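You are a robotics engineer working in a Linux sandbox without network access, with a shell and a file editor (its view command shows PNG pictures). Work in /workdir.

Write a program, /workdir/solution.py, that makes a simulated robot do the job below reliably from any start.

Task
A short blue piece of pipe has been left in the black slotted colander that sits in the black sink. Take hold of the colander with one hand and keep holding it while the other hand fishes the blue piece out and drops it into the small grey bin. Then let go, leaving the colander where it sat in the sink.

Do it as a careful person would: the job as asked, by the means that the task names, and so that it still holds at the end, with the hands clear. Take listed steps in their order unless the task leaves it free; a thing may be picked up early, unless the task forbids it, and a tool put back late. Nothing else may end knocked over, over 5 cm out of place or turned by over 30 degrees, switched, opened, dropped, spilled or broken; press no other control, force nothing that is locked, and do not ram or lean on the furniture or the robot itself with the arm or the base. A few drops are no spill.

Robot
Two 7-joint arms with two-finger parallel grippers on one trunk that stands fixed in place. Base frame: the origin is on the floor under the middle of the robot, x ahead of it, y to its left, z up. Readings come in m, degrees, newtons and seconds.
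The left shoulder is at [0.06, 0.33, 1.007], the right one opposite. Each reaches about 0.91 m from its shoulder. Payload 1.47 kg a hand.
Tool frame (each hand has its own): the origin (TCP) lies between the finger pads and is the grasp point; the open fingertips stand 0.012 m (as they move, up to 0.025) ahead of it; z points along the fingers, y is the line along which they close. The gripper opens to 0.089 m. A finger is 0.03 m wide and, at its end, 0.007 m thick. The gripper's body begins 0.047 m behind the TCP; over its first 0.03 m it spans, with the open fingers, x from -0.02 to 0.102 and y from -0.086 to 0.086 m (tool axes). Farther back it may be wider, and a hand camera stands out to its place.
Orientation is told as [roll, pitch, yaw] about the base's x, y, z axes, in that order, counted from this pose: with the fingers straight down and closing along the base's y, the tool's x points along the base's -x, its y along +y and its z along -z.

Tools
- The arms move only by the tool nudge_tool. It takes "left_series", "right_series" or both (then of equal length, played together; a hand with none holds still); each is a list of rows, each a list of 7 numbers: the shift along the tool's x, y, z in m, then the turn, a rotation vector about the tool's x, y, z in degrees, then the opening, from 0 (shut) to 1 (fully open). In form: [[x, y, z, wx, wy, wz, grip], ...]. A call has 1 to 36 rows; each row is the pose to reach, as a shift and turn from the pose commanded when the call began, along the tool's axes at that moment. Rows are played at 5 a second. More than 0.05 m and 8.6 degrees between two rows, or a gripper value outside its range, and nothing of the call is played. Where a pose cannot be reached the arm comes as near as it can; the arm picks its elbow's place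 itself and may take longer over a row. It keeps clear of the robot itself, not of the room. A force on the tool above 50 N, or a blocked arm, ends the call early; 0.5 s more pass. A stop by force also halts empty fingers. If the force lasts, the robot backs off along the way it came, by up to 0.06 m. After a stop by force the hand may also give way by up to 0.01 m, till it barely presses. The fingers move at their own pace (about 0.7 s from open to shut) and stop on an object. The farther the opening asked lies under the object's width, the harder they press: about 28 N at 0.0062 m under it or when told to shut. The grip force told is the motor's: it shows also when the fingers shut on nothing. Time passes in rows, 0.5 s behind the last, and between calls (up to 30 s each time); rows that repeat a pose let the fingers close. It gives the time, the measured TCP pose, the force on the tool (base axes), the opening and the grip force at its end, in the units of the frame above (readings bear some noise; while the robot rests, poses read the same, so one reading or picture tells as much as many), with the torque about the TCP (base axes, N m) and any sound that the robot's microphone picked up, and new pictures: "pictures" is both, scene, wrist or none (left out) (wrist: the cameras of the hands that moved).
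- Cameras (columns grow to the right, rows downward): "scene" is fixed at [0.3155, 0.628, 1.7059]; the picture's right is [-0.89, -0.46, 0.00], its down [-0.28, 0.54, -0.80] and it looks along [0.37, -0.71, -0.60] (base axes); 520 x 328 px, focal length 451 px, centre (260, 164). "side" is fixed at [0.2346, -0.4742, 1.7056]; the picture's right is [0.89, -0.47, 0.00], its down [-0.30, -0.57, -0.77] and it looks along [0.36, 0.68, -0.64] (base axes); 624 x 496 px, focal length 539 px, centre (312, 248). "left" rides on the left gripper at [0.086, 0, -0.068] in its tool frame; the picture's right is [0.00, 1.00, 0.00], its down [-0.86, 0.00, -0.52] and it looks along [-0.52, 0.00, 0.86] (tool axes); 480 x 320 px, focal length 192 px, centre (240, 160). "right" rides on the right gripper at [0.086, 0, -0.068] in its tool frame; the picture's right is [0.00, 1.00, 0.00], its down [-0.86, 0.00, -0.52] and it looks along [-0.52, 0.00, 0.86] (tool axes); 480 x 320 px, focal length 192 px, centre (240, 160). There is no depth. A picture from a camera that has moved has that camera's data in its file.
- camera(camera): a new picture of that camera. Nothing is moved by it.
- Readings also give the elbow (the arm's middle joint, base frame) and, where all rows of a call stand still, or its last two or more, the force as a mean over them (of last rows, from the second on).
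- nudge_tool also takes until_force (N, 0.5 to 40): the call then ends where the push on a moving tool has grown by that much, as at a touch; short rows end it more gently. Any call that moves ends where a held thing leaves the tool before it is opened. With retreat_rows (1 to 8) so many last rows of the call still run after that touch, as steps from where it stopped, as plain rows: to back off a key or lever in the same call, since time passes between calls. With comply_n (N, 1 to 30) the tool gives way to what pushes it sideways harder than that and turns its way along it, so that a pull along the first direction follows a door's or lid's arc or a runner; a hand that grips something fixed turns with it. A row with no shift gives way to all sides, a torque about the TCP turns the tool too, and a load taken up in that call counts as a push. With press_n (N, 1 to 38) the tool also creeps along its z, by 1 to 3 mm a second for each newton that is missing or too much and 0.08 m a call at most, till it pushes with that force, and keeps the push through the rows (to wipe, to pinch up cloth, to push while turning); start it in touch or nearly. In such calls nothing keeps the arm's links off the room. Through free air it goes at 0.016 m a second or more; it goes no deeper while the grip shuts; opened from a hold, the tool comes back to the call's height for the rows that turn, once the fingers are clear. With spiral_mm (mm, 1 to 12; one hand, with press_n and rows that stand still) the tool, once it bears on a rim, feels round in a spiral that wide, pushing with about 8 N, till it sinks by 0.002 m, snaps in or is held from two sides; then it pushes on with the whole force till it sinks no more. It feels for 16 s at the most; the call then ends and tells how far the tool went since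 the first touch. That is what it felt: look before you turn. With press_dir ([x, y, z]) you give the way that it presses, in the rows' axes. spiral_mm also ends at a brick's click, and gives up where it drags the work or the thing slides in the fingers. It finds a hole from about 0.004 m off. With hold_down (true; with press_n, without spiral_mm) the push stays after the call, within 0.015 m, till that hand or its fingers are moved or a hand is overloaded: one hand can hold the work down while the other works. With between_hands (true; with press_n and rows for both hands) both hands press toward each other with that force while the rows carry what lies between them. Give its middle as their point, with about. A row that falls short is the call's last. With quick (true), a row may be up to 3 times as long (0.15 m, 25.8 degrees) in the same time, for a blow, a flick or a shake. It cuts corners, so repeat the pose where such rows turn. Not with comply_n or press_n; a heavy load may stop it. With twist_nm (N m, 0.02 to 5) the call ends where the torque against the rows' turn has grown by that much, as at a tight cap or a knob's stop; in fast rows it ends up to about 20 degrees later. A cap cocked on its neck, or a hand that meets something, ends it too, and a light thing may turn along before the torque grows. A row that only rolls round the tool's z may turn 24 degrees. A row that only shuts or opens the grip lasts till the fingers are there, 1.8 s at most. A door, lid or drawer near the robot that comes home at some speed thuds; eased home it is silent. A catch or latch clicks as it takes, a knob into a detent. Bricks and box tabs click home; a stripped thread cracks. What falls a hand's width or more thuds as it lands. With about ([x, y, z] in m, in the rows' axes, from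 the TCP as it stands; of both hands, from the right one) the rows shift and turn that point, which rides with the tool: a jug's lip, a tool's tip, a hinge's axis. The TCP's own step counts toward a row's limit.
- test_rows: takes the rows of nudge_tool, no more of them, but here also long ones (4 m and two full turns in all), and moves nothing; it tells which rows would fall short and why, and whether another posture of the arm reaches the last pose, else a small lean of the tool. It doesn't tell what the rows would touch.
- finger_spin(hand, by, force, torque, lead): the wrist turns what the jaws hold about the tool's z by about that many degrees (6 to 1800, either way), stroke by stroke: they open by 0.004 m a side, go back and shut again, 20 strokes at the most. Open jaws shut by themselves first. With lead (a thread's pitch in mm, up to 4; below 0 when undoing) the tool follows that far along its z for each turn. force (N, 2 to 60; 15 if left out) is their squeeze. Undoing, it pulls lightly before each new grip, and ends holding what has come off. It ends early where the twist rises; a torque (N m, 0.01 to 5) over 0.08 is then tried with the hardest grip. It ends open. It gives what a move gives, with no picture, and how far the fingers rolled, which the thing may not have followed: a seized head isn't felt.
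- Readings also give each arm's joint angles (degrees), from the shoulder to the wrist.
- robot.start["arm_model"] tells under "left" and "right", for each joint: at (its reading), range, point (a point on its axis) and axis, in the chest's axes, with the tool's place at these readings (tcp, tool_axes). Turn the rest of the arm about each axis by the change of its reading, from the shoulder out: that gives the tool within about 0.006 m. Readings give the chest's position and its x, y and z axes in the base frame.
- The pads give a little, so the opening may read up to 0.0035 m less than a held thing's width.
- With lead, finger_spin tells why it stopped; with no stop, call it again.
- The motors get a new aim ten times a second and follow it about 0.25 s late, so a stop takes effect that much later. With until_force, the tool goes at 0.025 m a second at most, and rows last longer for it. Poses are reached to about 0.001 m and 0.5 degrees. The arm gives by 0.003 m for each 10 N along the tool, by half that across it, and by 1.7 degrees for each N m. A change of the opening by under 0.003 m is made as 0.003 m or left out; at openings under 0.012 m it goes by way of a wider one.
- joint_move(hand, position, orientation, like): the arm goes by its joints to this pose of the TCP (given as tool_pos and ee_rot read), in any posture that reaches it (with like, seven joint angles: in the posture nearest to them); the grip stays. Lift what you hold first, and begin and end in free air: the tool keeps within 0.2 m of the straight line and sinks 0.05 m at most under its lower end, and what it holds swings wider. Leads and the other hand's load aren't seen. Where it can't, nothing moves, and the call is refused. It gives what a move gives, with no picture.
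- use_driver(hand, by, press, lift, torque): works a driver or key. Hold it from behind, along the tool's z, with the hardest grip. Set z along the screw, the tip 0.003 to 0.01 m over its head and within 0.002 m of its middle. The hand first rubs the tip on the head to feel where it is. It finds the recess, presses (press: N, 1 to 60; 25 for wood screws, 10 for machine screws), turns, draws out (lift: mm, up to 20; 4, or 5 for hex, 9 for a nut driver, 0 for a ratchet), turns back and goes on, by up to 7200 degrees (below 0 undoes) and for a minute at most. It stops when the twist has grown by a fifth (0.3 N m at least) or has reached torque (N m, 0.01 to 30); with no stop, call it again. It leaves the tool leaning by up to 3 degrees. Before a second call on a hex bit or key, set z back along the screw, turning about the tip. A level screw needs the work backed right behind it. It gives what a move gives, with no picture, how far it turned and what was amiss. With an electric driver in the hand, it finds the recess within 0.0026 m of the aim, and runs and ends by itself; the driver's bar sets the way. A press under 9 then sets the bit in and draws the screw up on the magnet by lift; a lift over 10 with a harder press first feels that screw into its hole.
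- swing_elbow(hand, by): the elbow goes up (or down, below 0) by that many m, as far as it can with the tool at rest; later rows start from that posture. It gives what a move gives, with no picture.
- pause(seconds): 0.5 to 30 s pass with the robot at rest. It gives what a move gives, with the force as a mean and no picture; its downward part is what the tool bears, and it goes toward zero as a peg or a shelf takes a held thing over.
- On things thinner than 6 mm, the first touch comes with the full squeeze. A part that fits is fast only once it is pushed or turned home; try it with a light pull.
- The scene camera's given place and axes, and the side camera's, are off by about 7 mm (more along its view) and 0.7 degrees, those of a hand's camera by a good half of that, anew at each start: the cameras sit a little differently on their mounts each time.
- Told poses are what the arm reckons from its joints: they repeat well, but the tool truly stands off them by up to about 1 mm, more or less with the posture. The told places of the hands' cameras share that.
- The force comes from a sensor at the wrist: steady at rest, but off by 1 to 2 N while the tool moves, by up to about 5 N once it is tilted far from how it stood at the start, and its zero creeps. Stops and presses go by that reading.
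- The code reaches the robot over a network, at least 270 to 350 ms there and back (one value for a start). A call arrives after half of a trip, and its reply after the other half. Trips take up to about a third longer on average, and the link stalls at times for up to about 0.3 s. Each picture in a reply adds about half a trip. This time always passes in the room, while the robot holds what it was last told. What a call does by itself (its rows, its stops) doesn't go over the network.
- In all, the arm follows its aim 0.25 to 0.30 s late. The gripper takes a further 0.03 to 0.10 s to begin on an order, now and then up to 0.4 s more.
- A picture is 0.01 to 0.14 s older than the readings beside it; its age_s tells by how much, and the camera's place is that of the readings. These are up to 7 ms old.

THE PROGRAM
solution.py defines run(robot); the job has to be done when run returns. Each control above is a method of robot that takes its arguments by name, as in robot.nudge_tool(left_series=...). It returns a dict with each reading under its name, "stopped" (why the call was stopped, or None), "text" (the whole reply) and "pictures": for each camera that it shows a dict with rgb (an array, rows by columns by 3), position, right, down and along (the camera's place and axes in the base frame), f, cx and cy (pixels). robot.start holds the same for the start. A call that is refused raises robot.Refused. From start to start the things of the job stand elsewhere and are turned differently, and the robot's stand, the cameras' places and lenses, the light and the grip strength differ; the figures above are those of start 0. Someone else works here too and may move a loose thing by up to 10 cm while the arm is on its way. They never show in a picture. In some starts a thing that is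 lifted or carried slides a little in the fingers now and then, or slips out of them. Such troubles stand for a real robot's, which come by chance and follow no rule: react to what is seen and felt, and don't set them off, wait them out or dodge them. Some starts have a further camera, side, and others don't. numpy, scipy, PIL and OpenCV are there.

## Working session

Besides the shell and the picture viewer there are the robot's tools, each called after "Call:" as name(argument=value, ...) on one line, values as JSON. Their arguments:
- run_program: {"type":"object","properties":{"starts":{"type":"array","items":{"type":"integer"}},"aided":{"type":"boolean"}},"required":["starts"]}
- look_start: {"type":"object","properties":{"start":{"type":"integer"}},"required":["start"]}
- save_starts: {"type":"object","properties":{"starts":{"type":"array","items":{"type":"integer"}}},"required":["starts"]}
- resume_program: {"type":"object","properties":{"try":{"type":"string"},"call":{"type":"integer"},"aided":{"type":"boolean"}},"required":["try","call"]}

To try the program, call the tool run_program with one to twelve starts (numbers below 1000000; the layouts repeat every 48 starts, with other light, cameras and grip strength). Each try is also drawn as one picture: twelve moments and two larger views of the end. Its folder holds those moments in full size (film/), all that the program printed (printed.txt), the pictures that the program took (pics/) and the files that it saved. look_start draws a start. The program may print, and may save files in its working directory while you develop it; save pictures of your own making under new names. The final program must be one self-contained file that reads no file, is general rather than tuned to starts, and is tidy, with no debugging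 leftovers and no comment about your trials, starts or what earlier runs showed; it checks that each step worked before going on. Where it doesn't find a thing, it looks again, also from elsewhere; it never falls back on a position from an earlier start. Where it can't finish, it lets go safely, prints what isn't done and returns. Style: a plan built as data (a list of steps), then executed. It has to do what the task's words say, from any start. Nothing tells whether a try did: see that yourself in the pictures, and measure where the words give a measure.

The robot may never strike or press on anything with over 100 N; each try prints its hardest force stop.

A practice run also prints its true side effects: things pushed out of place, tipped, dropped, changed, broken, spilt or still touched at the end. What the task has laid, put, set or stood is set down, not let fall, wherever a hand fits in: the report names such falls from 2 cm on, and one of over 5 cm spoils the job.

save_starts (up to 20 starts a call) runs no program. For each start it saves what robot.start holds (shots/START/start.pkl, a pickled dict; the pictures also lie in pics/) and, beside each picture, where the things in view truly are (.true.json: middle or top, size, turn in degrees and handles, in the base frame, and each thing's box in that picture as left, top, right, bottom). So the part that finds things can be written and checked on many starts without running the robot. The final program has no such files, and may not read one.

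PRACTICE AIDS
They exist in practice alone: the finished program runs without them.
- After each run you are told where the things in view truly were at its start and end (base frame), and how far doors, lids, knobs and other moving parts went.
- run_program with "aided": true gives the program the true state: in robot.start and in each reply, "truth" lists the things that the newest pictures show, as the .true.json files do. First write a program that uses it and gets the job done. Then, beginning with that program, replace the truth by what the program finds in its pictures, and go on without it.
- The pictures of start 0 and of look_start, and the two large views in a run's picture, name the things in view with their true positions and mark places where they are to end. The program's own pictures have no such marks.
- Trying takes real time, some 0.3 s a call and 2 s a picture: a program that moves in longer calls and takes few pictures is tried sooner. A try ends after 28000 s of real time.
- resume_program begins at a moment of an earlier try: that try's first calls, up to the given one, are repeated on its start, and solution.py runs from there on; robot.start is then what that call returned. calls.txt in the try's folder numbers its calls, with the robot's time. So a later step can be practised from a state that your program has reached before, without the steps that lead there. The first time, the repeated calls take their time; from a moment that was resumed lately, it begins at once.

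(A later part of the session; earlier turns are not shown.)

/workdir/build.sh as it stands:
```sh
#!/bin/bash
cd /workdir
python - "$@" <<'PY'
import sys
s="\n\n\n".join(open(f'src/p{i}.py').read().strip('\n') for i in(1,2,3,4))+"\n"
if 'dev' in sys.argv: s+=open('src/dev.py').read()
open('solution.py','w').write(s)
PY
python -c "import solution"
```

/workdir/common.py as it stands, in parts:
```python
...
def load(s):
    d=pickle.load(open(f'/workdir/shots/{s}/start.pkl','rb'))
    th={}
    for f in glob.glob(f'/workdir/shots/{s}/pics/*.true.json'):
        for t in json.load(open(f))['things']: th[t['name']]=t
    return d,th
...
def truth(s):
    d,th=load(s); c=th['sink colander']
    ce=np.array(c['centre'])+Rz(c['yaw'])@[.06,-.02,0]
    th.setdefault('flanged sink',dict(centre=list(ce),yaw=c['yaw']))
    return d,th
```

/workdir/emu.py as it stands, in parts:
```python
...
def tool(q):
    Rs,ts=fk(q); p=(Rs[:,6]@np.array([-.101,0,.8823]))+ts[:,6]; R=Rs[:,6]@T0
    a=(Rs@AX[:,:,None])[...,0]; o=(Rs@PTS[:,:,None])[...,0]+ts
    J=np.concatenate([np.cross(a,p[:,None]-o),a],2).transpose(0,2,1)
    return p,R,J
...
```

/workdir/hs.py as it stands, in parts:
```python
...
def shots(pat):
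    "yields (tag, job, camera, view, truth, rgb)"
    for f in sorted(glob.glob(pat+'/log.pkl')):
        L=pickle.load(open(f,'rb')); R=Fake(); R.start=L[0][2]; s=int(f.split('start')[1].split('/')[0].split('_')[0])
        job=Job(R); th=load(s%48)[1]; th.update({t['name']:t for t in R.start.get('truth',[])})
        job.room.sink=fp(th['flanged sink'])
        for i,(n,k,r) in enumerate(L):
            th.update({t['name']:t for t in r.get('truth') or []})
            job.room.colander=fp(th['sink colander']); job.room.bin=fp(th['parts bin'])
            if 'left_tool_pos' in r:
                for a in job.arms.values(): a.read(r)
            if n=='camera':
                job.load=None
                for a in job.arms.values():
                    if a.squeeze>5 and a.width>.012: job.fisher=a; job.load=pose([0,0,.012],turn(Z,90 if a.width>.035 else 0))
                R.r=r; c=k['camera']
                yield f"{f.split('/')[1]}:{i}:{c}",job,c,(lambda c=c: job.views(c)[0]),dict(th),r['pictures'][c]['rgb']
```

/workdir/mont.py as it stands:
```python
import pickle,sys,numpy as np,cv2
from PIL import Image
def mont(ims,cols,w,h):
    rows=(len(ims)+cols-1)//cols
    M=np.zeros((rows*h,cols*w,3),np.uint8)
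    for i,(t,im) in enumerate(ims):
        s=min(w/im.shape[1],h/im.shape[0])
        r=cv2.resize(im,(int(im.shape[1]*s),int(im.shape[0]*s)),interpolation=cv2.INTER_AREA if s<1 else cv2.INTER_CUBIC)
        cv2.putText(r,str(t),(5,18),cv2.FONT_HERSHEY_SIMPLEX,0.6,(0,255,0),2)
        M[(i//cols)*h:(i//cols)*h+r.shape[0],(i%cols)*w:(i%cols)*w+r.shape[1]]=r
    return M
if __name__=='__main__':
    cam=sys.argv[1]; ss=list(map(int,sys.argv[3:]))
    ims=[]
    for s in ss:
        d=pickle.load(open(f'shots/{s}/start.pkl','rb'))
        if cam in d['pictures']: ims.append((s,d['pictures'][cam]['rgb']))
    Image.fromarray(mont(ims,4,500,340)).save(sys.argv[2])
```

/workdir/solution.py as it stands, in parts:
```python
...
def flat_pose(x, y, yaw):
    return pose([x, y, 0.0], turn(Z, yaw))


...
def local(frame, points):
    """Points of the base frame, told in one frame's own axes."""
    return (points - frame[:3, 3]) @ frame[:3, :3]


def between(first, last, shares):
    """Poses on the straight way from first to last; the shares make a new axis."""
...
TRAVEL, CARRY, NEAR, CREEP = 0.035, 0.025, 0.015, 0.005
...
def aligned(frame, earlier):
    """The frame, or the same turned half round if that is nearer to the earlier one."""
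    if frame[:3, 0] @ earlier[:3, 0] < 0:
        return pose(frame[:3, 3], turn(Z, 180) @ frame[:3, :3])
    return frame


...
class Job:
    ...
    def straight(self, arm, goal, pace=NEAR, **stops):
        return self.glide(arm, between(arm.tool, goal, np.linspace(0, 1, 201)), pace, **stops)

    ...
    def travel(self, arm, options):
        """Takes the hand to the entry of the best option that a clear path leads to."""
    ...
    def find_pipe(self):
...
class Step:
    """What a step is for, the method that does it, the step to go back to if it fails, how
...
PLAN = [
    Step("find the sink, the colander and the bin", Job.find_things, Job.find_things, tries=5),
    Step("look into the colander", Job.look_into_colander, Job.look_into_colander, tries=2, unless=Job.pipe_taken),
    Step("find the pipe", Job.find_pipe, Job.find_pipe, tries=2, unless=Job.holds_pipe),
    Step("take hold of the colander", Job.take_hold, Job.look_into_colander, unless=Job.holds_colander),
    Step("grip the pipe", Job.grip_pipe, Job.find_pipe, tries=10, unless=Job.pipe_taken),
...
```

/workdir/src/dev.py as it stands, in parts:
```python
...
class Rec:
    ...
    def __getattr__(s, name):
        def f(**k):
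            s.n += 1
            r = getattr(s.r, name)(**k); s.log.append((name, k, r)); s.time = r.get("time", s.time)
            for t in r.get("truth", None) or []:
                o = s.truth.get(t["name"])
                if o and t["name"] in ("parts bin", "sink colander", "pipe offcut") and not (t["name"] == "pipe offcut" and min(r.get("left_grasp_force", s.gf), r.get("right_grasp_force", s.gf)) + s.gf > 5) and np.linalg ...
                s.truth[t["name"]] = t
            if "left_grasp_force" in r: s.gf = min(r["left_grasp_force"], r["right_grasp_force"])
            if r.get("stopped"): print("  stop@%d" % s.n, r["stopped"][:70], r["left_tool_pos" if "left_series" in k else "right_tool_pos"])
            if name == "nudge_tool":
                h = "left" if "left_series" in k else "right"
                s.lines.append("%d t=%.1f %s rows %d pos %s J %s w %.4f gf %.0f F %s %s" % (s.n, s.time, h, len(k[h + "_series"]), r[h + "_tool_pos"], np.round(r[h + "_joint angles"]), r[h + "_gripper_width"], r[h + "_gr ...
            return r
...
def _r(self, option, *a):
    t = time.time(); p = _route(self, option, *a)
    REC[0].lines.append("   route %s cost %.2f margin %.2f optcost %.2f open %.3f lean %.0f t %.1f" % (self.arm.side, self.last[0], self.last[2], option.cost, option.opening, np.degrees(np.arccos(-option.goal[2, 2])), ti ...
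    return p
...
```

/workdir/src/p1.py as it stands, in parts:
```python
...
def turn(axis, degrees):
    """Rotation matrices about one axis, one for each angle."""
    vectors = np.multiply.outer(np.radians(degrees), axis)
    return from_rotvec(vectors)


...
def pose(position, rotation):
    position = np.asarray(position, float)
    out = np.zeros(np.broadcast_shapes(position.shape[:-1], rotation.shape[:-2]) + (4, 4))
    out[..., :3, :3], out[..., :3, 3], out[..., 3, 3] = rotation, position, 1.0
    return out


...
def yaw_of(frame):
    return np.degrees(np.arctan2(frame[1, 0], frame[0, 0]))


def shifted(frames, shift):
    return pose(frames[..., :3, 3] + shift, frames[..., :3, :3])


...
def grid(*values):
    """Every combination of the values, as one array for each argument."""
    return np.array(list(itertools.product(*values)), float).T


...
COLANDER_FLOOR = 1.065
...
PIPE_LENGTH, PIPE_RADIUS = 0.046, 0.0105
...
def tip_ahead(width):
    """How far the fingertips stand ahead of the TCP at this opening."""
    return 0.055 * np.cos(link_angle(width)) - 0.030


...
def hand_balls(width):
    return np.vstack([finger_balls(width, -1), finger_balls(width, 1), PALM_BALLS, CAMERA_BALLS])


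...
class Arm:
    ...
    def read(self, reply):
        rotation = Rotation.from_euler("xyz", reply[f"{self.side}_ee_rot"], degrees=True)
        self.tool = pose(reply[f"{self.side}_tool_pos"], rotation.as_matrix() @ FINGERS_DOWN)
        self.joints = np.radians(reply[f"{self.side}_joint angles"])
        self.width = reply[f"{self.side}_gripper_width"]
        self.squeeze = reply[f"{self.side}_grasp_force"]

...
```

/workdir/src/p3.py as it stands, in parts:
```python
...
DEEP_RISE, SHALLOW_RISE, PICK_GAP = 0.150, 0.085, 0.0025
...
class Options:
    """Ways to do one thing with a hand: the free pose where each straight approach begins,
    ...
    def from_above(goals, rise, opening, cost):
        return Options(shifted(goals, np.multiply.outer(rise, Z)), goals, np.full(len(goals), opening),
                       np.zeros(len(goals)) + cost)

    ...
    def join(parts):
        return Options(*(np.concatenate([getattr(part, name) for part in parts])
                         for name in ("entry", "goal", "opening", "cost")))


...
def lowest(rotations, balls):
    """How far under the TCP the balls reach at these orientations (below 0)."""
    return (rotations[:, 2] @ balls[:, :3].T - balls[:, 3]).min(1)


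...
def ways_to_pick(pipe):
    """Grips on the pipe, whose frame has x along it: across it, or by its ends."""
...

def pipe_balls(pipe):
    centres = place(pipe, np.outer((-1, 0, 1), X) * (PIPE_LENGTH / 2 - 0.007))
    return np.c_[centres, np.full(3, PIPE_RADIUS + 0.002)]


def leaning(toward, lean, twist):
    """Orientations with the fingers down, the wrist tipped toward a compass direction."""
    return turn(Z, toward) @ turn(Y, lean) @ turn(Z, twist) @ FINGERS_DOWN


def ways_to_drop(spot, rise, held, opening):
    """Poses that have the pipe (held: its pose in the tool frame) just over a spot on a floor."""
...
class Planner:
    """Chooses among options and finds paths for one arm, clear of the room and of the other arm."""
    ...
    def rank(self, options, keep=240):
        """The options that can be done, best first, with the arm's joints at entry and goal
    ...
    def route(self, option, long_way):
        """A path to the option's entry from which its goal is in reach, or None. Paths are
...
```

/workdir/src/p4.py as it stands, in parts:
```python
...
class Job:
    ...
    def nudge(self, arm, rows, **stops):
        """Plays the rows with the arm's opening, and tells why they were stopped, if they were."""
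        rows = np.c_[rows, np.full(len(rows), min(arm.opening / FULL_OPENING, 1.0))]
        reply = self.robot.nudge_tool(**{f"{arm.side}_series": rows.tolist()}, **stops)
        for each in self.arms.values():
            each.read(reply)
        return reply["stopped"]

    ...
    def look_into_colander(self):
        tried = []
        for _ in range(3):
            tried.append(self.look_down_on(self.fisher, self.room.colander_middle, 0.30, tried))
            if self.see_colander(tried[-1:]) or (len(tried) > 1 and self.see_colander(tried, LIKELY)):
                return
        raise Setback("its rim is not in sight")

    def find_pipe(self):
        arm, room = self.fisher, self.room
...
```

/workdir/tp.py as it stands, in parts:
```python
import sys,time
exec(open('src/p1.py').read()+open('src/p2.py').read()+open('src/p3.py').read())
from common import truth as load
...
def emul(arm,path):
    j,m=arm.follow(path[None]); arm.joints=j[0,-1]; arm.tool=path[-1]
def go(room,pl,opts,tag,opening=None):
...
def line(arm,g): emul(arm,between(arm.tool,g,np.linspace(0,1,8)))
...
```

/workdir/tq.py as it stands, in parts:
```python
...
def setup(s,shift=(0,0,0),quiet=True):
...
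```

Call:
run_program(starts=[13,15,16,17,18,19,20,22,23,24,25,26], aided=true)

```text
start 13: the program ran to its end; ended at 99 s after 45 calls; force stops 0; side effects: none; picture: runs/010_start13/film.png
truly, at the start (base frame, m): sink colander middle [0.67, -0.21, 1.122], turned 90.0 degrees; pipe offcut middle [0.7, -0.21, 1.076], turned 90.0 degrees; parts bin middle [0.419, -0.002, 0.925], turned 65.0 degrees; flanged sink middle [0.69, -0.15, 1.097], turned 90.0 degrees
truly, at the end (base frame, m): sink colander middle [0.67, -0.21, 1.122], turned 90.0 degrees; pipe offcut middle [0.418, -0.002, 0.915], turned 61.0 degrees; parts bin middle [0.419, -0.002, 0.925], turned 65.0 degrees; flanged sink middle [0.69, -0.15, 1.097], turned 90.0 degrees; foam packing block middle [0.815, -0.09, 1.111]; sink bowl middle [0.69, -0.145, 0.977], turned 90.0 degrees
Done: the pipe is in the bin and the colander is where it sat.
calls 45 time 97.0

start 15: the program ran to its end; ended at 92 s after 42 calls; force stops 0; side effects: none; picture: runs/010_start15/film.png
truly, at the start (base frame, m): sink colander middle [0.62, -0.26, 1.122], turned 90.0 degrees; pipe offcut middle [0.65, -0.26, 1.076], turned 90.0 degrees; parts bin middle [0.385, -0.035, 0.925], turned 8.0 degrees
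truly, at the end (base frame, m): sink colander middle [0.621, -0.259, 1.122], turned 91.0 degrees; pipe offcut middle [0.393, -0.034, 0.915], turned -176.0 degrees; parts bin middle [0.385, -0.035, 0.925], turned 8.0 degrees; flanged sink middle [0.64, -0.2, 1.097], turned 90.0 degrees; foam packing block middle [0.765, -0.14, 1.111]; sink bowl middle [0.64, -0.195, 0.977], turned 90.0 degrees; drain kit carton middle [0.7, 0.084, 0.957], turned 90.0 degrees
Done: the pipe is in the bin and the colander is where it sat.
calls 42 time 90.7

start 16: the program ran to its end; ended at 86 s after 43 calls; force stops 0; side effects: none; picture: runs/010_start16/film.png
truly, at the start (base frame, m): sink colander middle [0.693, 0.113, 1.122], turned 135.0 degrees; pipe offcut middle [0.714, 0.134, 1.076], turned 135.0 degrees; parts bin middle [0.501, -0.029, 0.925], turned 15.0 degrees; flanged sink middle [0.665, 0.17, 1.097], turned 135.0 degrees
truly, at the end (base frame, m): sink colander middle [0.694, 0.111, 1.122], turned 135.0 degrees; pipe offcut middle [0.526, -0.023, 0.915], turned 14.0 degrees; parts bin middle [0.501, -0.029, 0.925], turned 15.0 degrees; flanged sink middle [0.665, 0.17, 1.097], turned 135.0 degrees; sink bowl middle [0.661, 0.173, 0.977], turned 135.0 degrees; foam packing block middle [0.711, 0.3, 1.111]
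Done: the pipe is in the bin and the colander is where it sat.
calls 43 time 84.5

start 17: the program ran to its end; ended at 96 s after 47 calls; force stops 0; side effects: none; picture: runs/010_start17/film.png
truly, at the start (base frame, m): sink colander middle [0.62, -0.26, 1.122], turned 90.0 degrees; pipe offcut middle [0.65, -0.26, 1.076], turned 90.0 degrees; parts bin middle [0.386, -0.215, 0.925], turned 64.0 degrees; flanged sink middle [0.64, -0.2, 1.097], turned 90.0 degrees
truly, at the end (base frame, m): sink colander middle [0.62, -0.26, 1.122], turned 90.0 degrees; pipe offcut middle [0.401, -0.208, 0.915], turned -131.0 degrees; parts bin middle [0.386, -0.215, 0.925], turned 64.0 degrees; flanged sink middle [0.64, -0.2, 1.097], turned 90.0 degrees; foam packing block middle [0.765, -0.14, 1.111]; sink bowl middle [0.64, -0.195, 0.977], turned 90.0 degrees
  MOVED pipe offcut 70mm to [  65.  -57. 1076.] yaw -1 call 18
Could not grip the pipe: it is not where it was.
Done: the pipe is in the bin and the colander is where it sat.
calls 47 time 94.2

start 18: the program ran to its end; ended at 92 s after 42 calls; force stops 0; side effects: none; picture: runs/010_start18/film.png
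truly, at the start (base frame, m): sink colander middle [0.62, -0.26, 1.122], turned 90.0 degrees; pipe offcut middle [0.65, -0.26, 1.076], turned 90.0 degrees; parts bin middle [0.384, -0.153, 0.925], turned 40.0 degrees; flanged sink middle [0.64, -0.2, 1.097], turned 90.0 degrees
truly, at the end (base frame, m): sink colander middle [0.619, -0.26, 1.122], turned 90.0 degrees; pipe offcut middle [0.38, -0.154, 0.915], turned 61.0 degrees; parts bin middle [0.384, -0.153, 0.925], turned 40.0 degrees; flanged sink middle [0.64, -0.2, 1.097], turned 90.0 degrees; foam packing block middle [0.765, -0.14, 1.111]; sink bowl middle [0.64, -0.195, 0.977], turned 90.0 degrees
Done: the pipe is in the bin and the colander is where it sat.
calls 42 time 90.7

start 19: the program ran to its end; ended at 86 s after 43 calls; force stops 0; side effects: none; picture: runs/010_start19/film.png
truly, at the start (base frame, m): sink colander middle [0.62, -0.26, 1.122], turned 90.0 degrees; pipe offcut middle [0.65, -0.26, 1.076], turned 90.0 degrees; parts bin middle [0.378, -0.19, 0.925], turned -128.0 degrees; flanged sink middle [0.64, -0.2, 1.097], turned 90.0 degrees
truly, at the end (base frame, m): sink colander middle [0.621, -0.259, 1.122], turned 90.0 degrees; pipe offcut middle [0.387, -0.175, 0.915], turned -118.0 degrees; parts bin middle [0.378, -0.19, 0.925], turned -128.0 degrees; flanged sink middle [0.64, -0.2, 1.097], turned 90.0 degrees; foam packing block middle [0.765, -0.14, 1.111]; sink bowl middle [0.64, -0.195, 0.977], turned 90.0 degrees
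Done: the pipe is in the bin and the colander is where it sat.
calls 43 time 84.7

start 20: the program ran to its end; ended at 101 s after 46 calls; force stops 0; side effects: none; picture: runs/010_start20/film.png
truly, at the start (base frame, m): sink colander middle [0.67, -0.26, 1.122], turned 90.0 degrees; pipe offcut middle [0.7, -0.26, 1.076], turned 90.0 degrees; parts bin middle [0.421, 0.025, 0.925], turned -102.0 degrees
truly, at the end (base frame, m): sink colander middle [0.669, -0.259, 1.122], turned 90.0 degrees; pipe offcut middle [0.417, 0.029, 0.915], turned 74.0 degrees; parts bin middle [0.421, 0.025, 0.925], turned -102.0 degrees; flanged sink middle [0.69, -0.2, 1.097], turned 90.0 degrees; foam packing block middle [0.815, -0.14, 1.111]; sink bowl middle [0.69, -0.195, 0.977], turned 90.0 degrees; drain kit carton middle [0.75, 0.084, 0.957], turned 90.0 degrees
Done: the pipe is in the bin and the colander is where it sat.
calls 46 time 98.8

start 22: the program ran to its end; ended at 94 s after 42 calls; force stops 0; side effects: none; picture: runs/010_start22/film.png
truly, at the start (base frame, m): sink colander middle [0.62, -0.31, 1.122], turned 90.0 degrees; pipe offcut middle [0.65, -0.31, 1.076], turned 90.0 degrees; parts bin middle [0.369, -0.045, 0.925], turned -158.0 degrees; flanged sink middle [0.64, -0.25, 1.097], turned 90.0 degrees
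truly, at the end (base frame, m): sink colander middle [0.619, -0.31, 1.122], turned 90.0 degrees; pipe offcut middle [0.361, -0.049, 0.915], turned -167.0 degrees; parts bin middle [0.369, -0.045, 0.925], turned -158.0 degrees; flanged sink middle [0.64, -0.25, 1.097], turned 90.0 degrees; foam packing block middle [0.765, -0.19, 1.111]; sink bowl middle [0.64, -0.245, 0.977], turned 90.0 degrees; drain kit carton middle [0.7, 0.034, 0.957], turned 90.0 degrees
Done: the pipe is in the bin and the colander is where it sat.
calls 42 time 92.1

start 23: the program ran to its end; ended at 102 s after 55 calls; force stops 0; side effects: none; picture: runs/010_start23/film.png
truly, at the start (base frame, m): sink colander middle [0.693, 0.113, 1.122], turned 135.0 degrees; pipe offcut middle [0.714, 0.134, 1.076], turned 135.0 degrees; parts bin middle [0.421, 0.033, 0.925], turned -93.0 degrees; flanged sink middle [0.665, 0.17, 1.097], turned 135.0 degrees
truly, at the end (base frame, m): sink colander middle [0.691, 0.111, 1.122], turned 136.0 degrees; pipe offcut middle [0.42, 0.046, 0.915], turned -117.0 degrees; parts bin middle [0.421, 0.033, 0.925], turned -93.0 degrees; flanged sink middle [0.665, 0.17, 1.097], turned 135.0 degrees; foam packing block middle [0.711, 0.3, 1.111]; sink bowl middle [0.661, 0.173, 0.977], turned 135.0 degrees; drain kit carton middle [0.506, 0.413, 0.957], turned 135.0 degrees
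  MOVED pipe offcut 74mm to [  10.   43. 1076.] yaw -57 call 19
Could not grip the pipe: it is not where it was.
  MOVED pipe offcut 43mm to [  46.   66. 1076.] yaw -57 call 21
Done: the pipe is in the bin and the colander is where it sat.
calls 55 time 100.3

start 24: the program ran to its end; ended at 93 s after 44 calls; force stops 0; side effects: none; picture: runs/010_start24/film.png
truly, at the start (base frame, m): sink colander middle [0.62, -0.26, 1.122], turned 90.0 degrees; pipe offcut middle [0.65, -0.26, 1.076], turned 90.0 degrees; parts bin middle [0.379, -0.024, 0.925], turned 87.0 degrees; flanged sink middle [0.64, -0.2, 1.097], turned 90.0 degrees
truly, at the end (base frame, m): sink colander middle [0.62, -0.259, 1.122], turned 91.0 degrees; pipe offcut middle [0.382, -0.021, 0.915], turned 60.0 degrees; parts bin middle [0.379, -0.024, 0.925], turned 87.0 degrees; flanged sink middle [0.64, -0.2, 1.097], turned 90.0 degrees; foam packing block middle [0.765, -0.14, 1.111]; sink bowl middle [0.64, -0.195, 0.977], turned 90.0 degrees; drain kit carton middle [0.7, 0.084, 0.957], turned 90.0 degrees
Done: the pipe is in the bin and the colander is where it sat.
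calls 44 time 91.3

start 25: the program ran to its end; ended at 101 s after 45 calls; force stops 0; side effects: none; picture: runs/010_start25/film.png
truly, at the start (base frame, m): sink colander middle [0.67, -0.26, 1.122], turned 90.0 degrees; pipe offcut middle [0.7, -0.26, 1.076], turned 90.0 degrees; parts bin middle [0.435, -0.076, 0.925], turned -21.0 degrees
truly, at the end (base frame, m): sink colander middle [0.671, -0.259, 1.122], turned 90.0 degrees; pipe offcut middle [0.431, -0.08, 0.915], turned 136.0 degrees; parts bin middle [0.435, -0.076, 0.925], turned -21.0 degrees; flanged sink middle [0.69, -0.2, 1.097], turned 90.0 degrees; foam packing block middle [0.815, -0.14, 1.111]; sink bowl middle [0.69, -0.195, 0.977], turned 90.0 degrees; drain kit carton middle [0.75, 0.084, 0.957], turned 90.0 degrees
Done: the pipe is in the bin and the colander is where it sat.
calls 45 time 99.5

start 26: the program ran to its end; ended at 96 s after 44 calls; force stops 0; side effects: none; picture: runs/010_start26/film.png
truly, at the start (base frame, m): sink colander middle [0.67, -0.21, 1.122], turned 90.0 degrees; pipe offcut middle [0.7, -0.21, 1.076], turned 90.0 degrees; parts bin middle [0.414, -0.143, 0.925], turned -9.0 degrees
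truly, at the end (base frame, m): sink colander middle [0.67, -0.21, 1.122], turned 90.0 degrees; pipe offcut middle [0.408, -0.146, 0.915], turned 107.0 degrees; parts bin middle [0.414, -0.143, 0.925], turned -9.0 degrees; flanged sink middle [0.69, -0.15, 1.097], turned 90.0 degrees; foam packing block middle [0.815, -0.09, 1.111]; sink bowl middle [0.69, -0.145, 0.977], turned 90.0 degrees
Done: the pipe is in the bin and the colander is where it sat.
calls 44 time 94.3
```

Call:
run_program(starts=[27,28,30,31,32,33,34,35,36,37,38,39], aided=true)

```text
start 27: the program ran to its end; ended at 95 s after 44 calls; force stops 0; side effects: none; picture: runs/011_start27/film.png
truly, at the start (base frame, m): sink colander middle [0.62, -0.26, 1.122], turned 90.0 degrees; pipe offcut middle [0.65, -0.26, 1.076], turned 90.0 degrees; parts bin middle [0.386, -0.046, 0.925], turned -158.0 degrees; flanged sink middle [0.64, -0.2, 1.097], turned 90.0 degrees
truly, at the end (base frame, m): sink colander middle [0.618, -0.26, 1.122], turned 90.0 degrees; pipe offcut middle [0.386, -0.047, 0.915], turned -119.0 degrees; parts bin middle [0.386, -0.046, 0.925], turned -158.0 degrees; flanged sink middle [0.64, -0.2, 1.097], turned 90.0 degrees; foam packing block middle [0.765, -0.14, 1.111]; sink bowl middle [0.64, -0.195, 0.977], turned 90.0 degrees; drain kit carton middle [0.7, 0.084, 0.957], turned 90.0 degrees
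Done: the pipe is in the bin and the colander is where it sat.
calls 44 time 93.6

start 28: the program ran to its end; ended at 99 s after 45 calls; force stops 0; side effects: none; picture: runs/011_start28/film.png
truly, at the start (base frame, m): sink colander middle [0.67, -0.26, 1.122], turned 90.0 degrees; pipe offcut middle [0.7, -0.26, 1.076], turned 90.0 degrees; parts bin middle [0.403, 0.008, 0.925], turned 5.0 degrees; flanged sink middle [0.69, -0.2, 1.097], turned 90.0 degrees
truly, at the end (base frame, m): sink colander middle [0.667, -0.261, 1.122], turned 90.0 degrees; pipe offcut middle [0.412, 0.003, 0.915], turned -166.0 degrees; parts bin middle [0.403, 0.008, 0.925], turned 5.0 degrees; flanged sink middle [0.69, -0.2, 1.097], turned 90.0 degrees; foam packing block middle [0.815, -0.14, 1.111]; sink bowl middle [0.69, -0.195, 0.977], turned 90.0 degrees; drain kit carton middle [0.75, 0.084, 0.957], turned 90.0 degrees
Done: the pipe is in the bin and the colander is where it sat.
calls 45 time 97.4

start 30: the program ran to its end; ended at 96 s after 48 calls; force stops 0; side effects: none; picture: runs/011_start30/film.png
truly, at the start (base frame, m): sink colander middle [0.62, -0.26, 1.122], turned 90.0 degrees; pipe offcut middle [0.65, -0.26, 1.076], turned 90.0 degrees; parts bin middle [0.364, -0.164, 0.925], turned -83.0 degrees; flanged sink middle [0.64, -0.2, 1.097], turned 90.0 degrees
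truly, at the end (base frame, m): sink colander middle [0.62, -0.261, 1.122], turned 90.0 degrees; pipe offcut middle [0.366, -0.163, 0.915], turned 76.0 degrees; parts bin middle [0.364, -0.164, 0.925], turned -83.0 degrees; flanged sink middle [0.64, -0.2, 1.097], turned 90.0 degrees; foam packing block middle [0.765, -0.14, 1.111]; sink bowl middle [0.64, -0.195, 0.977], turned 90.0 degrees
  MOVED pipe offcut 77mm to [  63.   15. 1076.] yaw 30 call 19
Could not grip the pipe: it is not where it was.
Done: the pipe is in the bin and the colander is where it sat.
calls 48 time 94.2

start 31: the program ran to its end; ended at 99 s after 45 calls; force stops 0; side effects: none; picture: runs/011_start31/film.png
truly, at the start (base frame, m): sink colander middle [0.67, -0.21, 1.122], turned 90.0 degrees; pipe offcut middle [0.7, -0.21, 1.076], turned 90.0 degrees; parts bin middle [0.42, -0.013, 0.925], turned -96.0 degrees
truly, at the end (base frame, m): sink colander middle [0.669, -0.209, 1.122], turned 90.0 degrees; pipe offcut middle [0.409, -0.018, 0.915], turned 121.0 degrees; parts bin middle [0.42, -0.013, 0.925], turned -96.0 degrees; flanged sink middle [0.69, -0.15, 1.097], turned 90.0 degrees; foam packing block middle [0.815, -0.09, 1.111]; sink bowl middle [0.69, -0.145, 0.977], turned 90.0 degrees; drain kit carton middle [0.75, 0.134, 0.957], turned 90.0 degrees
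Done: the pipe is in the bin and the colander is where it sat.
calls 45 time 96.9

start 32: the program ran to its end; ended at 92 s after 41 calls; force stops 0; side effects: none; picture: runs/011_start32/film.png
truly, at the start (base frame, m): sink colander middle [0.62, -0.31, 1.122], turned 90.0 degrees; pipe offcut middle [0.65, -0.31, 1.076], turned 90.0 degrees; parts bin middle [0.383, -0.254, 0.925], turned 28.0 degrees; flanged sink middle [0.64, -0.25, 1.097], turned 90.0 degrees
truly, at the end (base frame, m): sink colander middle [0.62, -0.31, 1.122], turned 90.0 degrees; pipe offcut middle [0.382, -0.261, 0.915], turned 150.0 degrees; parts bin middle [0.383, -0.254, 0.925], turned 28.0 degrees; flanged sink middle [0.64, -0.25, 1.097], turned 90.0 degrees; foam packing block middle [0.765, -0.19, 1.111]; sink bowl middle [0.64, -0.245, 0.977], turned 90.0 degrees
Done: the pipe is in the bin and the colander is where it sat.
calls 41 time 89.6

start 33: the program ran to its end; ended at 83 s after 42 calls; force stops 0; side effects: none; picture: runs/011_start33/film.png
truly, at the start (base frame, m): sink colander middle [0.693, 0.113, 1.122], turned 135.0 degrees; pipe offcut middle [0.714, 0.134, 1.076], turned 135.0 degrees; parts bin middle [0.513, -0.079, 0.925], turned -44.0 degrees
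truly, at the end (base frame, m): sink colander middle [0.693, 0.112, 1.122], turned 135.0 degrees; pipe offcut middle [0.517, -0.077, 0.915], turned -180.0 degrees; parts bin middle [0.513, -0.079, 0.925], turned -43.0 degrees; flanged sink middle [0.665, 0.17, 1.097], turned 135.0 degrees; foam packing block middle [0.711, 0.3, 1.111]; sink bowl middle [0.661, 0.173, 0.977], turned 135.0 degrees
Done: the pipe is in the bin and the colander is where it sat.
calls 42 time 81.1

start 34: the program ran to its end; ended at 84 s after 42 calls; force stops 0; side effects: none; picture: runs/011_start34/film.png
truly, at the start (base frame, m): sink colander middle [0.693, 0.113, 1.122], turned 135.0 degrees; pipe offcut middle [0.714, 0.134, 1.076], turned 135.0 degrees; parts bin middle [0.465, 0.028, 0.925], turned 58.0 degrees; flanged sink middle [0.665, 0.17, 1.097], turned 135.0 degrees
truly, at the end (base frame, m): sink colander middle [0.691, 0.109, 1.122], turned 137.0 degrees; pipe offcut middle [0.47, 0.037, 0.915], turned 44.0 degrees; parts bin middle [0.465, 0.028, 0.925], turned 58.0 degrees; flanged sink middle [0.665, 0.17, 1.097], turned 135.0 degrees; sink bowl middle [0.661, 0.173, 0.977], turned 135.0 degrees; foam packing block middle [0.711, 0.3, 1.111]
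Done: the pipe is in the bin and the colander is where it sat.
calls 42 time 82.1

start 35: the program ran to its end; ended at 106 s after 46 calls; force stops 0; side effects: none; picture: runs/011_start35/film.png
truly, at the start (base frame, m): sink colander middle [0.67, -0.21, 1.122], turned 90.0 degrees; pipe offcut middle [0.7, -0.21, 1.076], turned 90.0 degrees; parts bin middle [0.425, 0.053, 0.925], turned 12.0 degrees
truly, at the end (base frame, m): sink colander middle [0.669, -0.211, 1.122], turned 89.0 degrees; pipe offcut middle [0.428, 0.053, 0.915], turned -166.0 degrees; parts bin middle [0.425, 0.053, 0.925], turned 12.0 degrees; flanged sink middle [0.69, -0.15, 1.097], turned 90.0 degrees; foam packing block middle [0.815, -0.09, 1.111]; sink bowl middle [0.69, -0.145, 0.977], turned 90.0 degrees; drain kit carton middle [0.75, 0.134, 0.957], turned 90.0 degrees
Done: the pipe is in the bin and the colander is where it sat.
calls 46 time 103.7

start 36: the program ran to its end; ended at 97 s after 45 calls; force stops 0; side effects: none; picture: runs/011_start36/film.png
truly, at the start (base frame, m): sink colander middle [0.62, -0.21, 1.122], turned 90.0 degrees; pipe offcut middle [0.65, -0.21, 1.076], turned 90.0 degrees; parts bin middle [0.381, -0.123, 0.925], turned 85.0 degrees; flanged sink middle [0.64, -0.15, 1.097], turned 90.0 degrees
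truly, at the end (base frame, m): sink colander middle [0.618, -0.211, 1.122], turned 89.0 degrees; pipe offcut middle [0.376, -0.129, 0.915], turned 122.0 degrees; parts bin middle [0.381, -0.123, 0.925], turned 85.0 degrees; flanged sink middle [0.64, -0.15, 1.097], turned 90.0 degrees; foam packing block middle [0.765, -0.09, 1.111]; sink bowl middle [0.64, -0.145, 0.977], turned 90.0 degrees
Done: the pipe is in the bin and the colander is where it sat.
calls 45 time 95.2

start 37: the program ran to its end; ended at 95 s after 44 calls; force stops 0; side effects: none; picture: runs/011_start37/film.png
truly, at the start (base frame, m): sink colander middle [0.62, -0.21, 1.122], turned 90.0 degrees; pipe offcut middle [0.65, -0.21, 1.076], turned 90.0 degrees; parts bin middle [0.379, -0.129, 0.925], turned 116.0 degrees; flanged sink middle [0.64, -0.15, 1.097], turned 90.0 degrees; foam packing block middle [0.765, -0.09, 1.111]
truly, at the end (base frame, m): sink colander middle [0.618, -0.209, 1.122], turned 91.0 degrees; pipe offcut middle [0.379, -0.139, 0.915], turned 121.0 degrees; parts bin middle [0.379, -0.129, 0.925], turned 116.0 degrees; flanged sink middle [0.64, -0.15, 1.097], turned 90.0 degrees; foam packing block middle [0.765, -0.09, 1.111]; sink bowl middle [0.64, -0.145, 0.977], turned 90.0 degrees
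Done: the pipe is in the bin and the colander is where it sat.
calls 44 time 93.2

start 38: the program ran to its end; ended at 100 s after 45 calls; force stops 0; side effects: none; picture: runs/011_start38/film.png
truly, at the start (base frame, m): sink colander middle [0.67, -0.21, 1.122], turned 90.0 degrees; pipe offcut middle [0.7, -0.21, 1.076], turned 90.0 degrees; parts bin middle [0.43, 0.024, 0.925], turned -67.0 degrees
truly, at the end (base frame, m): sink colander middle [0.67, -0.21, 1.122], turned 90.0 degrees; pipe offcut middle [0.437, 0.032, 0.915], turned 149.0 degrees; parts bin middle [0.43, 0.024, 0.925], turned -67.0 degrees; flanged sink middle [0.69, -0.15, 1.097], turned 90.0 degrees; foam packing block middle [0.815, -0.09, 1.111]; sink bowl middle [0.69, -0.145, 0.977], turned 90.0 degrees; drain kit carton middle [0.75, 0.134, 0.957], turned 90.0 degrees
Done: the pipe is in the bin and the colander is where it sat.
calls 45 time 98.2

start 39: the program ran to its end; ended at 99 s after 45 calls; force stops 0; side effects: none; picture: runs/011_start39/film.png
truly, at the start (base frame, m): sink colander middle [0.67, -0.26, 1.122], turned 90.0 degrees; pipe offcut middle [0.7, -0.26, 1.076], turned 90.0 degrees; parts bin middle [0.455, 0.075, 0.925], turned -3.0 degrees
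truly, at the end (base frame, m): sink colander middle [0.668, -0.258, 1.122], turned 91.0 degrees; pipe offcut middle [0.461, 0.072, 0.915], turned -152.0 degrees; parts bin middle [0.455, 0.075, 0.925], turned -3.0 degrees; flanged sink middle [0.69, -0.2, 1.097], turned 90.0 degrees; foam packing block middle [0.815, -0.14, 1.111]; sink bowl middle [0.69, -0.195, 0.977], turned 90.0 degrees; drain kit carton middle [0.75, 0.084, 0.957], turned 90.0 degrees
Done: the pipe is in the bin and the colander is where it sat.
calls 45 time 97.5
```

```bash
cd /workdir && cat > rs.py <<'EOF'
# per-run summary from logs
from hs import *
import re
for f in sorted(glob.glob(sys.argv[1]+'/log.pkl')):
    L=pickle.load(open(f,'rb')); d=os.path.dirname(f); T=open(d+'/trace.txt').read()
    m=[float(x) for x in re.findall(r'margin (-?[\d.]+)',T)]
    th={t['name']:t for t in L[0][2].get('truth',[])}; b0=th.get('parts bin'); F=0; fall=None; pw={'left':0,'right':0}; hf=0
    for i,(n,k,r) in enumerate(L[1:]):
        if n=='nudge_tool':
            h='left' if 'left_series' in k else 'right'; g=k[h+'_series'][-1][6]
            if pw[h]>.012 and g>0 and 'pipe offcut' in th: fall=th['pipe offcut']['centre'][2]-.915
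            pw[h]=r[h+'_gripper_width'] if g==0 else 0
            F=max(F,*(np.linalg.norm(r[s+'_ft_force']) for s in('left','right')))
        th.update({t['name']:t for t in r.get('truth') or []})
    sc={n:min([float(x) for x in re.findall(r'see %s \[[^]]*\] -?\d+ \[(-?[\d.]+)'%n,T)] or [9]) for n in('sink','colander','bin','pipe')}
    print(d[5:],'margin %.2f'%min(m),'F %.1f'%F,'fall',fall and round(fall*1000),'binmove',b0 and (np.subtract(th['parts bin']['centre'],b0['centre'])*1000).round()[:2],sc.values().__repr__()[12:-1])
EOF
python rs.py 'runs/01[01]*'
cat > mc.py <<'EOF'
# Monte Carlo of moved pipes: is there a pick with a route, and a drop after it?
from tq import *
import copy,io,contextlib
rng=np.random.default_rng(int(os.environ.get('SEED',0)))
def sample():
    while True:
        r=rng.uniform(.04,.1); a=rng.uniform(0,2*np.pi); yaw=rng.choice([0,rng.uniform(-60,60)])
        p=np.array([r*np.cos(a),-.03+r*np.sin(a)]); c,s=abs(np.cos(np.radians(yaw))),abs(np.sin(np.radians(yaw)))
        lim=np.array([.1255-.023*c-.0105*s,.0955-.023*s-.0105*c])
        if (abs(p)<lim-.003).all(): break
    if yaw and rng.random()<.6:
        p=np.clip(p+rng.normal(0,.03)*np.array([-np.sin(np.radians(yaw)),np.cos(np.radians(yaw))]),-lim,lim)
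    return p,yaw
def first(pl,opts):
    o,_,lw=pl.rank(opts)
    for i in (0,1,2,5,12,30):
        if i<len(o):
            p=pl.route(o[i],lw[i])
            if p is not None: emul(pl.arm,p[::8]); return o[i],i
    return None,len(o)
if __name__=='__main__':
  for s in map(int,sys.argv[2:]):
    with contextlib.redirect_stdout(io.StringIO()):
        room,f0,h=setup(s); o=go(room,Planner(room,f0,h),ways_to_pick(room.colander@pose([0,-.03,1.0755],np.eye(3))),'p')
    bad=[];costs=[]
    for n in range(int(sys.argv[1])):
        p,yaw=sample(); pipe=room.colander@pose([*p,1.0755],turn(Z,yaw)); f=copy.copy(f0)
        o,i=first(Planner(room,f,h),ways_to_pick(pipe)); tag='(%d,%d,%d)'%(*p*1000,yaw)
        if o is None: bad.append(('route' if i else 'pick' if not len(Planner(room,f).rank(ways_to_pick(pipe))[0]) else 'holder')+tag); continue
        costs.append(o.cost); line(f,o.goal); held=np.linalg.inv(o.goal)@pipe; line(f,o.entry)
        d,i=first(Planner(room,f,h,held),ways_to_drop(room.bin_middle,SHALLOW_RISE,held,o.opening))
        if d is None: bad.append('drop%d'%i+tag)
    print(s,'bad',len(bad),' '.join(bad),'cost>1: %d'%(np.array(costs)>1).sum(),flush=True)
EOF
(python mc.py 25 29 1 6 7 22 > o1.txt 2>&1 & python mc.py 25 44 0 40 21 14 > o2.txt 2>&1; wait; cat o1.txt o2.txt)
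```

```text
010_start13 margin 0.50 F 1.4 fall 11 binmove [0. 0.] [0.98, 0.93, 0.41, 0.78]
010_start15 margin 0.87 F 1.9 fall 17 binmove [0. 0.] [1.03, 1.19, 0.74, 0.78]
010_start16 margin 1.05 F 1.2 fall 18 binmove [0. 0.] [1.19, 1.15, 0.75, 0.76]
010_start17 margin 0.31 F 1.7 fall 17 binmove [0. 0.] [1.09, 1.01, 0.75, 0.8]
010_start18 margin 0.50 F 1.4 fall 10 binmove [0. 0.] [1.22, 1.07, 0.95, 0.81]
010_start19 margin 0.50 F 3.2 fall 15 binmove [0. 0.] [1.31, 1.11, 0.95, 0.76]
010_start20 margin 0.49 F 2.3 fall 12 binmove [0. 0.] [1.11, 1.1, 0.92, 0.79]
010_start22 margin 0.64 F 1.7 fall 13 binmove [0. 0.] [1.05, 0.95, 0.88, 0.81]
010_start23 margin 0.87 F 1.1 fall 17 binmove [0. 0.] [0.96, 1.07, 0.86, 0.0]
010_start24 margin 0.50 F 3.4 fall 12 binmove [0. 0.] [0.86, 1.05, 0.96, 0.87]
010_start25 margin 0.46 F 2.4 fall 9 binmove [0. 0.] [1.31, 1.14, 0.76, 0.78]
010_start26 margin 0.50 F 4.7 fall 11 binmove [0. 0.] [1.08, 1.03, 1.12, 0.76]
011_start27 margin 0.71 F 3.3 fall 12 binmove [0. 0.] [1.1, 1.06, 1.27, 0.78]
011_start28 margin 0.50 F 1.7 fall 14 binmove [0. 0.] [1.13, 0.95, 0.56, 0.78]
011_start30 margin 0.50 F 2.0 fall 13 binmove [0. 0.] [1.23, 1.14, 0.94, 0.77]
011_start31 margin 0.50 F 3.2 fall 10 binmove [0. 0.] [0.96, 0.9, 1.12, 0.74]
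011_start32 margin 0.50 F 1.3 fall 13 binmove [0. 0.] [1.03, 0.72, 0.88, 0.78]
011_start33 margin 0.67 F 1.1 fall 6 binmove [0. 0.] [1.25, 1.15, 0.41, 0.76]
011_start34 margin 0.89 F 1.8 fall 14 binmove [0. 0.] [1.19, 1.01, 0.65, 0.67]
011_start35 margin 0.50 F 1.4 fall 14 binmove [0. 0.] [0.88, 0.96, 0.92, 0.77]
011_start36 margin 0.38 F 2.9 fall 12 binmove [0. 0.] [1.14, 1.18, 1.09, 0.78]
011_start37 margin 0.50 F 2.3 fall 14 binmove [0. 0.] [1.46, 1.02, 1.22, 0.8]
011_start38 margin 0.50 F 1.9 fall 10 binmove [0. 0.] [1.27, 1.17, 0.87, 0.78]
011_start39 margin 0.95 F 2.0 fall 15 binmove [0. 0.] [0.98, 0.88, 0.86, 0.78]
29 bad 1 pick(75,-76,0) cost>1: 1
1 bad 3 pick(-90,-67,0) pick(-89,-72,0) pick(102,70,-51) cost>1: 2
6 bad 3 pick(-79,73,35) pick(73,-73,0) pick(96,-60,50) cost>1: 1
7 bad 2 pick(-88,-74,0) pick(-85,-68,-4) cost>1: 1
22 bad 0  cost>1: 1
44 bad 9 pick(75,-76,0) pick(-80,-52,0) pick(-82,-43,0) pick(5,57,0) pick(52,70,-53) pick(-96,-1,30) pick(57,48,56) pick(-88,-18,-32) pick(-4,-72,13) cost>1: 6
0 bad 4 pick(-90,-67,0) pick(77,-58,0) pick(-89,-72,0) pick(102,70,-51) cost>1: 1
40 bad 3 pick(-79,73,35) pick(73,-73,0) pick(96,-60,50) cost>1: 2
21 bad 2 pick(-88,-74,0) pick(-85,-68,-4) cost>1: 0
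14 bad 0  cost>1: 0
```

```bash
cd /workdir && python - <<'EOF'
p=open('src/p3.py').read()
a=p.index("def pipe_balls")
p=p[:a]+'''def ways_to_rake(pipe, way):
    """Places for the shut fingertips from which a level stroke takes the pipe along: behind it,
    or, for a stroke along its length, on top of it."""
    lengthwise = abs(way @ pipe[:3, 0]) > 0.7
    if lengthwise:
        spots = ((PIPE_LENGTH / 2 + 0.01, 0.006, 0.0), (0.012, 2 * PIPE_RADIUS - 0.005, 0.15),
                 (0.0, 2 * PIPE_RADIUS - 0.005, 0.2))
    else:
        spots = ((PIPE_RADIUS + 0.01, 0.006, 0.0), (PIPE_RADIUS + 0.002, 0.006, 0.2))
    toward, lean, twist = grid(range(0, 360, 10), range(10, 61, 10), range(0, 360, 30))
    rotations = leaning(toward, lean, twist)
    tips = hand_balls(0.0)[hand_balls(0.0)[:, 2] > tip_ahead(0.0) - 0.004, :3] @ rotations.swapaxes(1, 2)
    share = np.exp(-tips[..., 2:] / 0.003)
    touch = (tips * share).sum(1) / share.sum(1)
    touch[:, 2] = lowest(rotations, hand_balls(0.0))
    return Options.join([
        Options.from_above(pose(pipe[:3, 3] * (1, 1, 0) - behind * way + (COLANDER_FLOOR + height) * Z - touch,
                                rotations), DEEP_RISE, 0.0, cost + (lean / 200) ** 2)
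        for behind, height, cost in spots])


'''+p[a:]
open('src/p3.py','w').write(p)
t=open('mc.py').read()
t=t.replace("if __name__","""def rake(room,f,h,pipe):
    ways=turn(Z,yaw_of(pipe)+np.arange(0,360,90))@X; L=np.minimum(ways@(room.colander_middle-pipe[:3,3]),.06)
    for k in np.argsort(-L)[:2]:
        if L[k]<.012: continue
        o,i=first(Planner(room,f,h),ways_to_rake(pipe,ways[k]))
        if o is not None: return shifted(pipe,ways[k]*L[k]),'r%d:%.1f'%(k,o.cost)
    return None,'norake'
if __name__""")
t=t.replace("""        if o is None: bad.append(""","""        for _ in range(3):
            if o is not None and o.cost<float(os.environ.get('LIM',9)): break
            q,w=rake(room,f,h,pipe); tag+=w
            if q is None: break
            pipe=q; o,i=first(Planner(room,f,h),ways_to_pick(pipe))
        if o is not None and tag[-1]!=')': print('   ok',tag,'%.1f'%o.cost)
        if o is None: bad.append(""")
open('mc.py','w').write(t)
EOF
(python mc.py 25 29 1 6 7 22 > o1.txt 2>&1 & python mc.py 25 44 0 40 21 14 > o2.txt 2>&1; wait; cat o1.txt o2.txt)
```

```text
   ok (75,-76,0)r2:0.8 0.4
29 bad 0  cost>1: 1
   ok (-90,-67,0)r0:0.5 0.3
   ok (-89,-72,0)r0:0.6 0.3
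1 bad 1 pick(102,70,-51)norake cost>1: 2
   ok (73,-73,0)r2:1.2 0.4
6 bad 2 pick(-79,73,35)r0:0.6norake pick(96,-60,50)r2:0.7norake cost>1: 1
   ok (-88,-74,0)r0:0.7 0.3
   ok (-85,-68,-4)r0:0.5 0.3
7 bad 0  cost>1: 1
22 bad 0  cost>1: 1
   ok (75,-76,0)r2:0.6 0.9
   ok (5,57,0)r3:0.6 0.3
   ok (-96,-1,30)r0:1.5 1.1
   ok (57,48,56)r2:0.6 0.2
   ok (-88,-18,-32)r0:1.3 0.6
   ok (-4,-72,13)r0:0.6 1.3
44 bad 3 pick(-80,-52,0)norake pick(-82,-43,0)norake pick(52,70,-53)norake cost>1: 8
   ok (-90,-67,0)r0:0.7 0.6
   ok (77,-58,0)r2:0.3 0.2
   ok (-89,-72,0)r0:1.0 0.7
0 bad 1 pick(102,70,-51)norake cost>1: 1
   ok (73,-73,0)r2:0.4 0.3
   ok (96,-60,50)r1:0.8 0.2
40 bad 1 pick(-79,73,35)r0:0.9norake cost>1: 2
   ok (-88,-74,0)r0:0.6 0.3
   ok (-85,-68,-4)r0:0.5 0.3
21 bad 0  cost>1: 0
14 bad 0  cost>1: 0
```

```bash
cd /workdir && python - <<'EOF'
p=open('src/p3.py').read()
a=p.index("def ways_to_rake"); b=p.index("def pipe_balls")
p=p[:a]+'''def ways_to_rake(pipe, way):
    """Places for the shut fingertips from which a level stroke takes the pipe along: behind it
    or, failing that, on top of it."""
    along, across = np.abs(way @ pipe[:3, :2]) + 1e-9
    edge = min(PIPE_LENGTH / 2 / along, PIPE_RADIUS / across)
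    low, top = COLANDER_FLOOR + 0.006, COLANDER_FLOOR + 2 * PIPE_RADIUS - 0.006
    spots = ((edge + 0.01, low, 0.0), (edge + 0.002, low, 0.1),
             (edge / 2, top, 0.15 + 0.4 * across), (0.0, top, 0.2 + 0.6 * across))
    spots = SPOTS(spots)
    toward, lean, twist = grid(range(0, 360, 10), range(10, 61, 10), range(0, 360, 30))
    rotations, hand = leaning(toward, lean, twist), hand_balls(0.0)
    balls = hand[:, :3] @ rotations.swapaxes(1, 2) - np.outer(hand[:, 3], Z)
    shares = np.exp(-balls[..., 2:] / 0.002)
    touch = (balls * shares).sum(1) / shares.sum(1)
    return Options.join([
        Options.from_above(pose(np.r_[pipe[:2, 3], height] - behind * way - touch, rotations),
                           DEEP_RISE, 0.0, cost + (lean / 200) ** 2)
        for behind, height, cost in spots])


SPOTS = lambda s: s


'''+p[b:]
open('src/p3.py','w').write(p)
t=open('mc.py').read().replace("np.arange(0,360,90))@X","np.arange(0,360,45))@X").replace("np.argsort(-L)[:2]","np.argsort(-L,kind='stable')[:4]")
open('mc.py','w').write(t)
open('src/exp.py','w').write('''

def _exp(self):
    global SPOTS
    arm = self.fisher; R = self.robot
    def where():
        c = R.truth["sink colander"]; t = R.truth["pipe offcut"]
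        return "%s yaw %d col %s" % ((local(flat_pose(*c["centre"][:2], c["yaw"]), np.array(t["centre"])) * 1000).round()[:2], (t.get("yaw", 0) - c["yaw"] + 90) % 180 - 90, c["centre"][:2])
    for spot, ang, L, mode in SCRIPT:
        SPOTS = lambda s: (s[spot],)
        way = turn(Z, yaw_of(aligned(self.pipe.pose, self.room.colander)) + ang) @ X
        try: o = self.travel(arm, ways_to_rake(self.pipe.pose, way))
        except Setback as e: print(spot, ang, e); continue
        self.straight(arm, between(o.entry, o.goal, (0.85,))[0])
        self.exits[arm] = o.entry
        st = self.straight(arm, o.goal, 0.002, until_force=3)
        F1 = R.log[-1][2][arm.side + "_ft_force"]; z = arm.tool[2, 3] - o.goal[2, 3]
        if mode == "press": s2 = self.straight(arm, shifted(arm.tool, way * L), CREEP, press_n=5, press_dir=(-arm.tool[2, :3]).tolist())
        else:
            if st: self.straight(arm, shifted(arm.tool, -mode * Z))
            s2 = self.straight(arm, shifted(arm.tool, way * L - (mode * Z * 0 if st else 0)), CREEP, until_force=15)
        F2 = R.log[-1][2][arm.side + "_ft_force"]; z2 = arm.tool[2, 3] - o.goal[2, 3]
        self.straight(arm, shifted(arm.tool, 0.02 * Z))
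        self.find_pipe()
        print(spot, ang, L, mode, "lean %.0f" % np.degrees(np.arccos(-o.goal[2, 2])), "stop", bool(st), F1, "dz %.1f" % (z * 1000), "|", s2 and s2[:40], F2, "dz %.1f" % (z2 * 1000), where())
    SPOTS = lambda s: s
SCRIPT = [(2, 0, .04, "press"), (2, 180, .04, .0015), (3, 0, .04, .0015), (0, 180, .04, 0), (0, 90, .03, 0), (2, 270, .03, .0015), (2, 90, .03, "press"), (1, 270, .03, 0)]
PLAN.insert(4, Step("exp", _exp, _exp, tries=1))
''')
EOF
./build.sh dev && cat src/exp.py >> solution.py && python -c "import solution"
```

```text
(no output)
```

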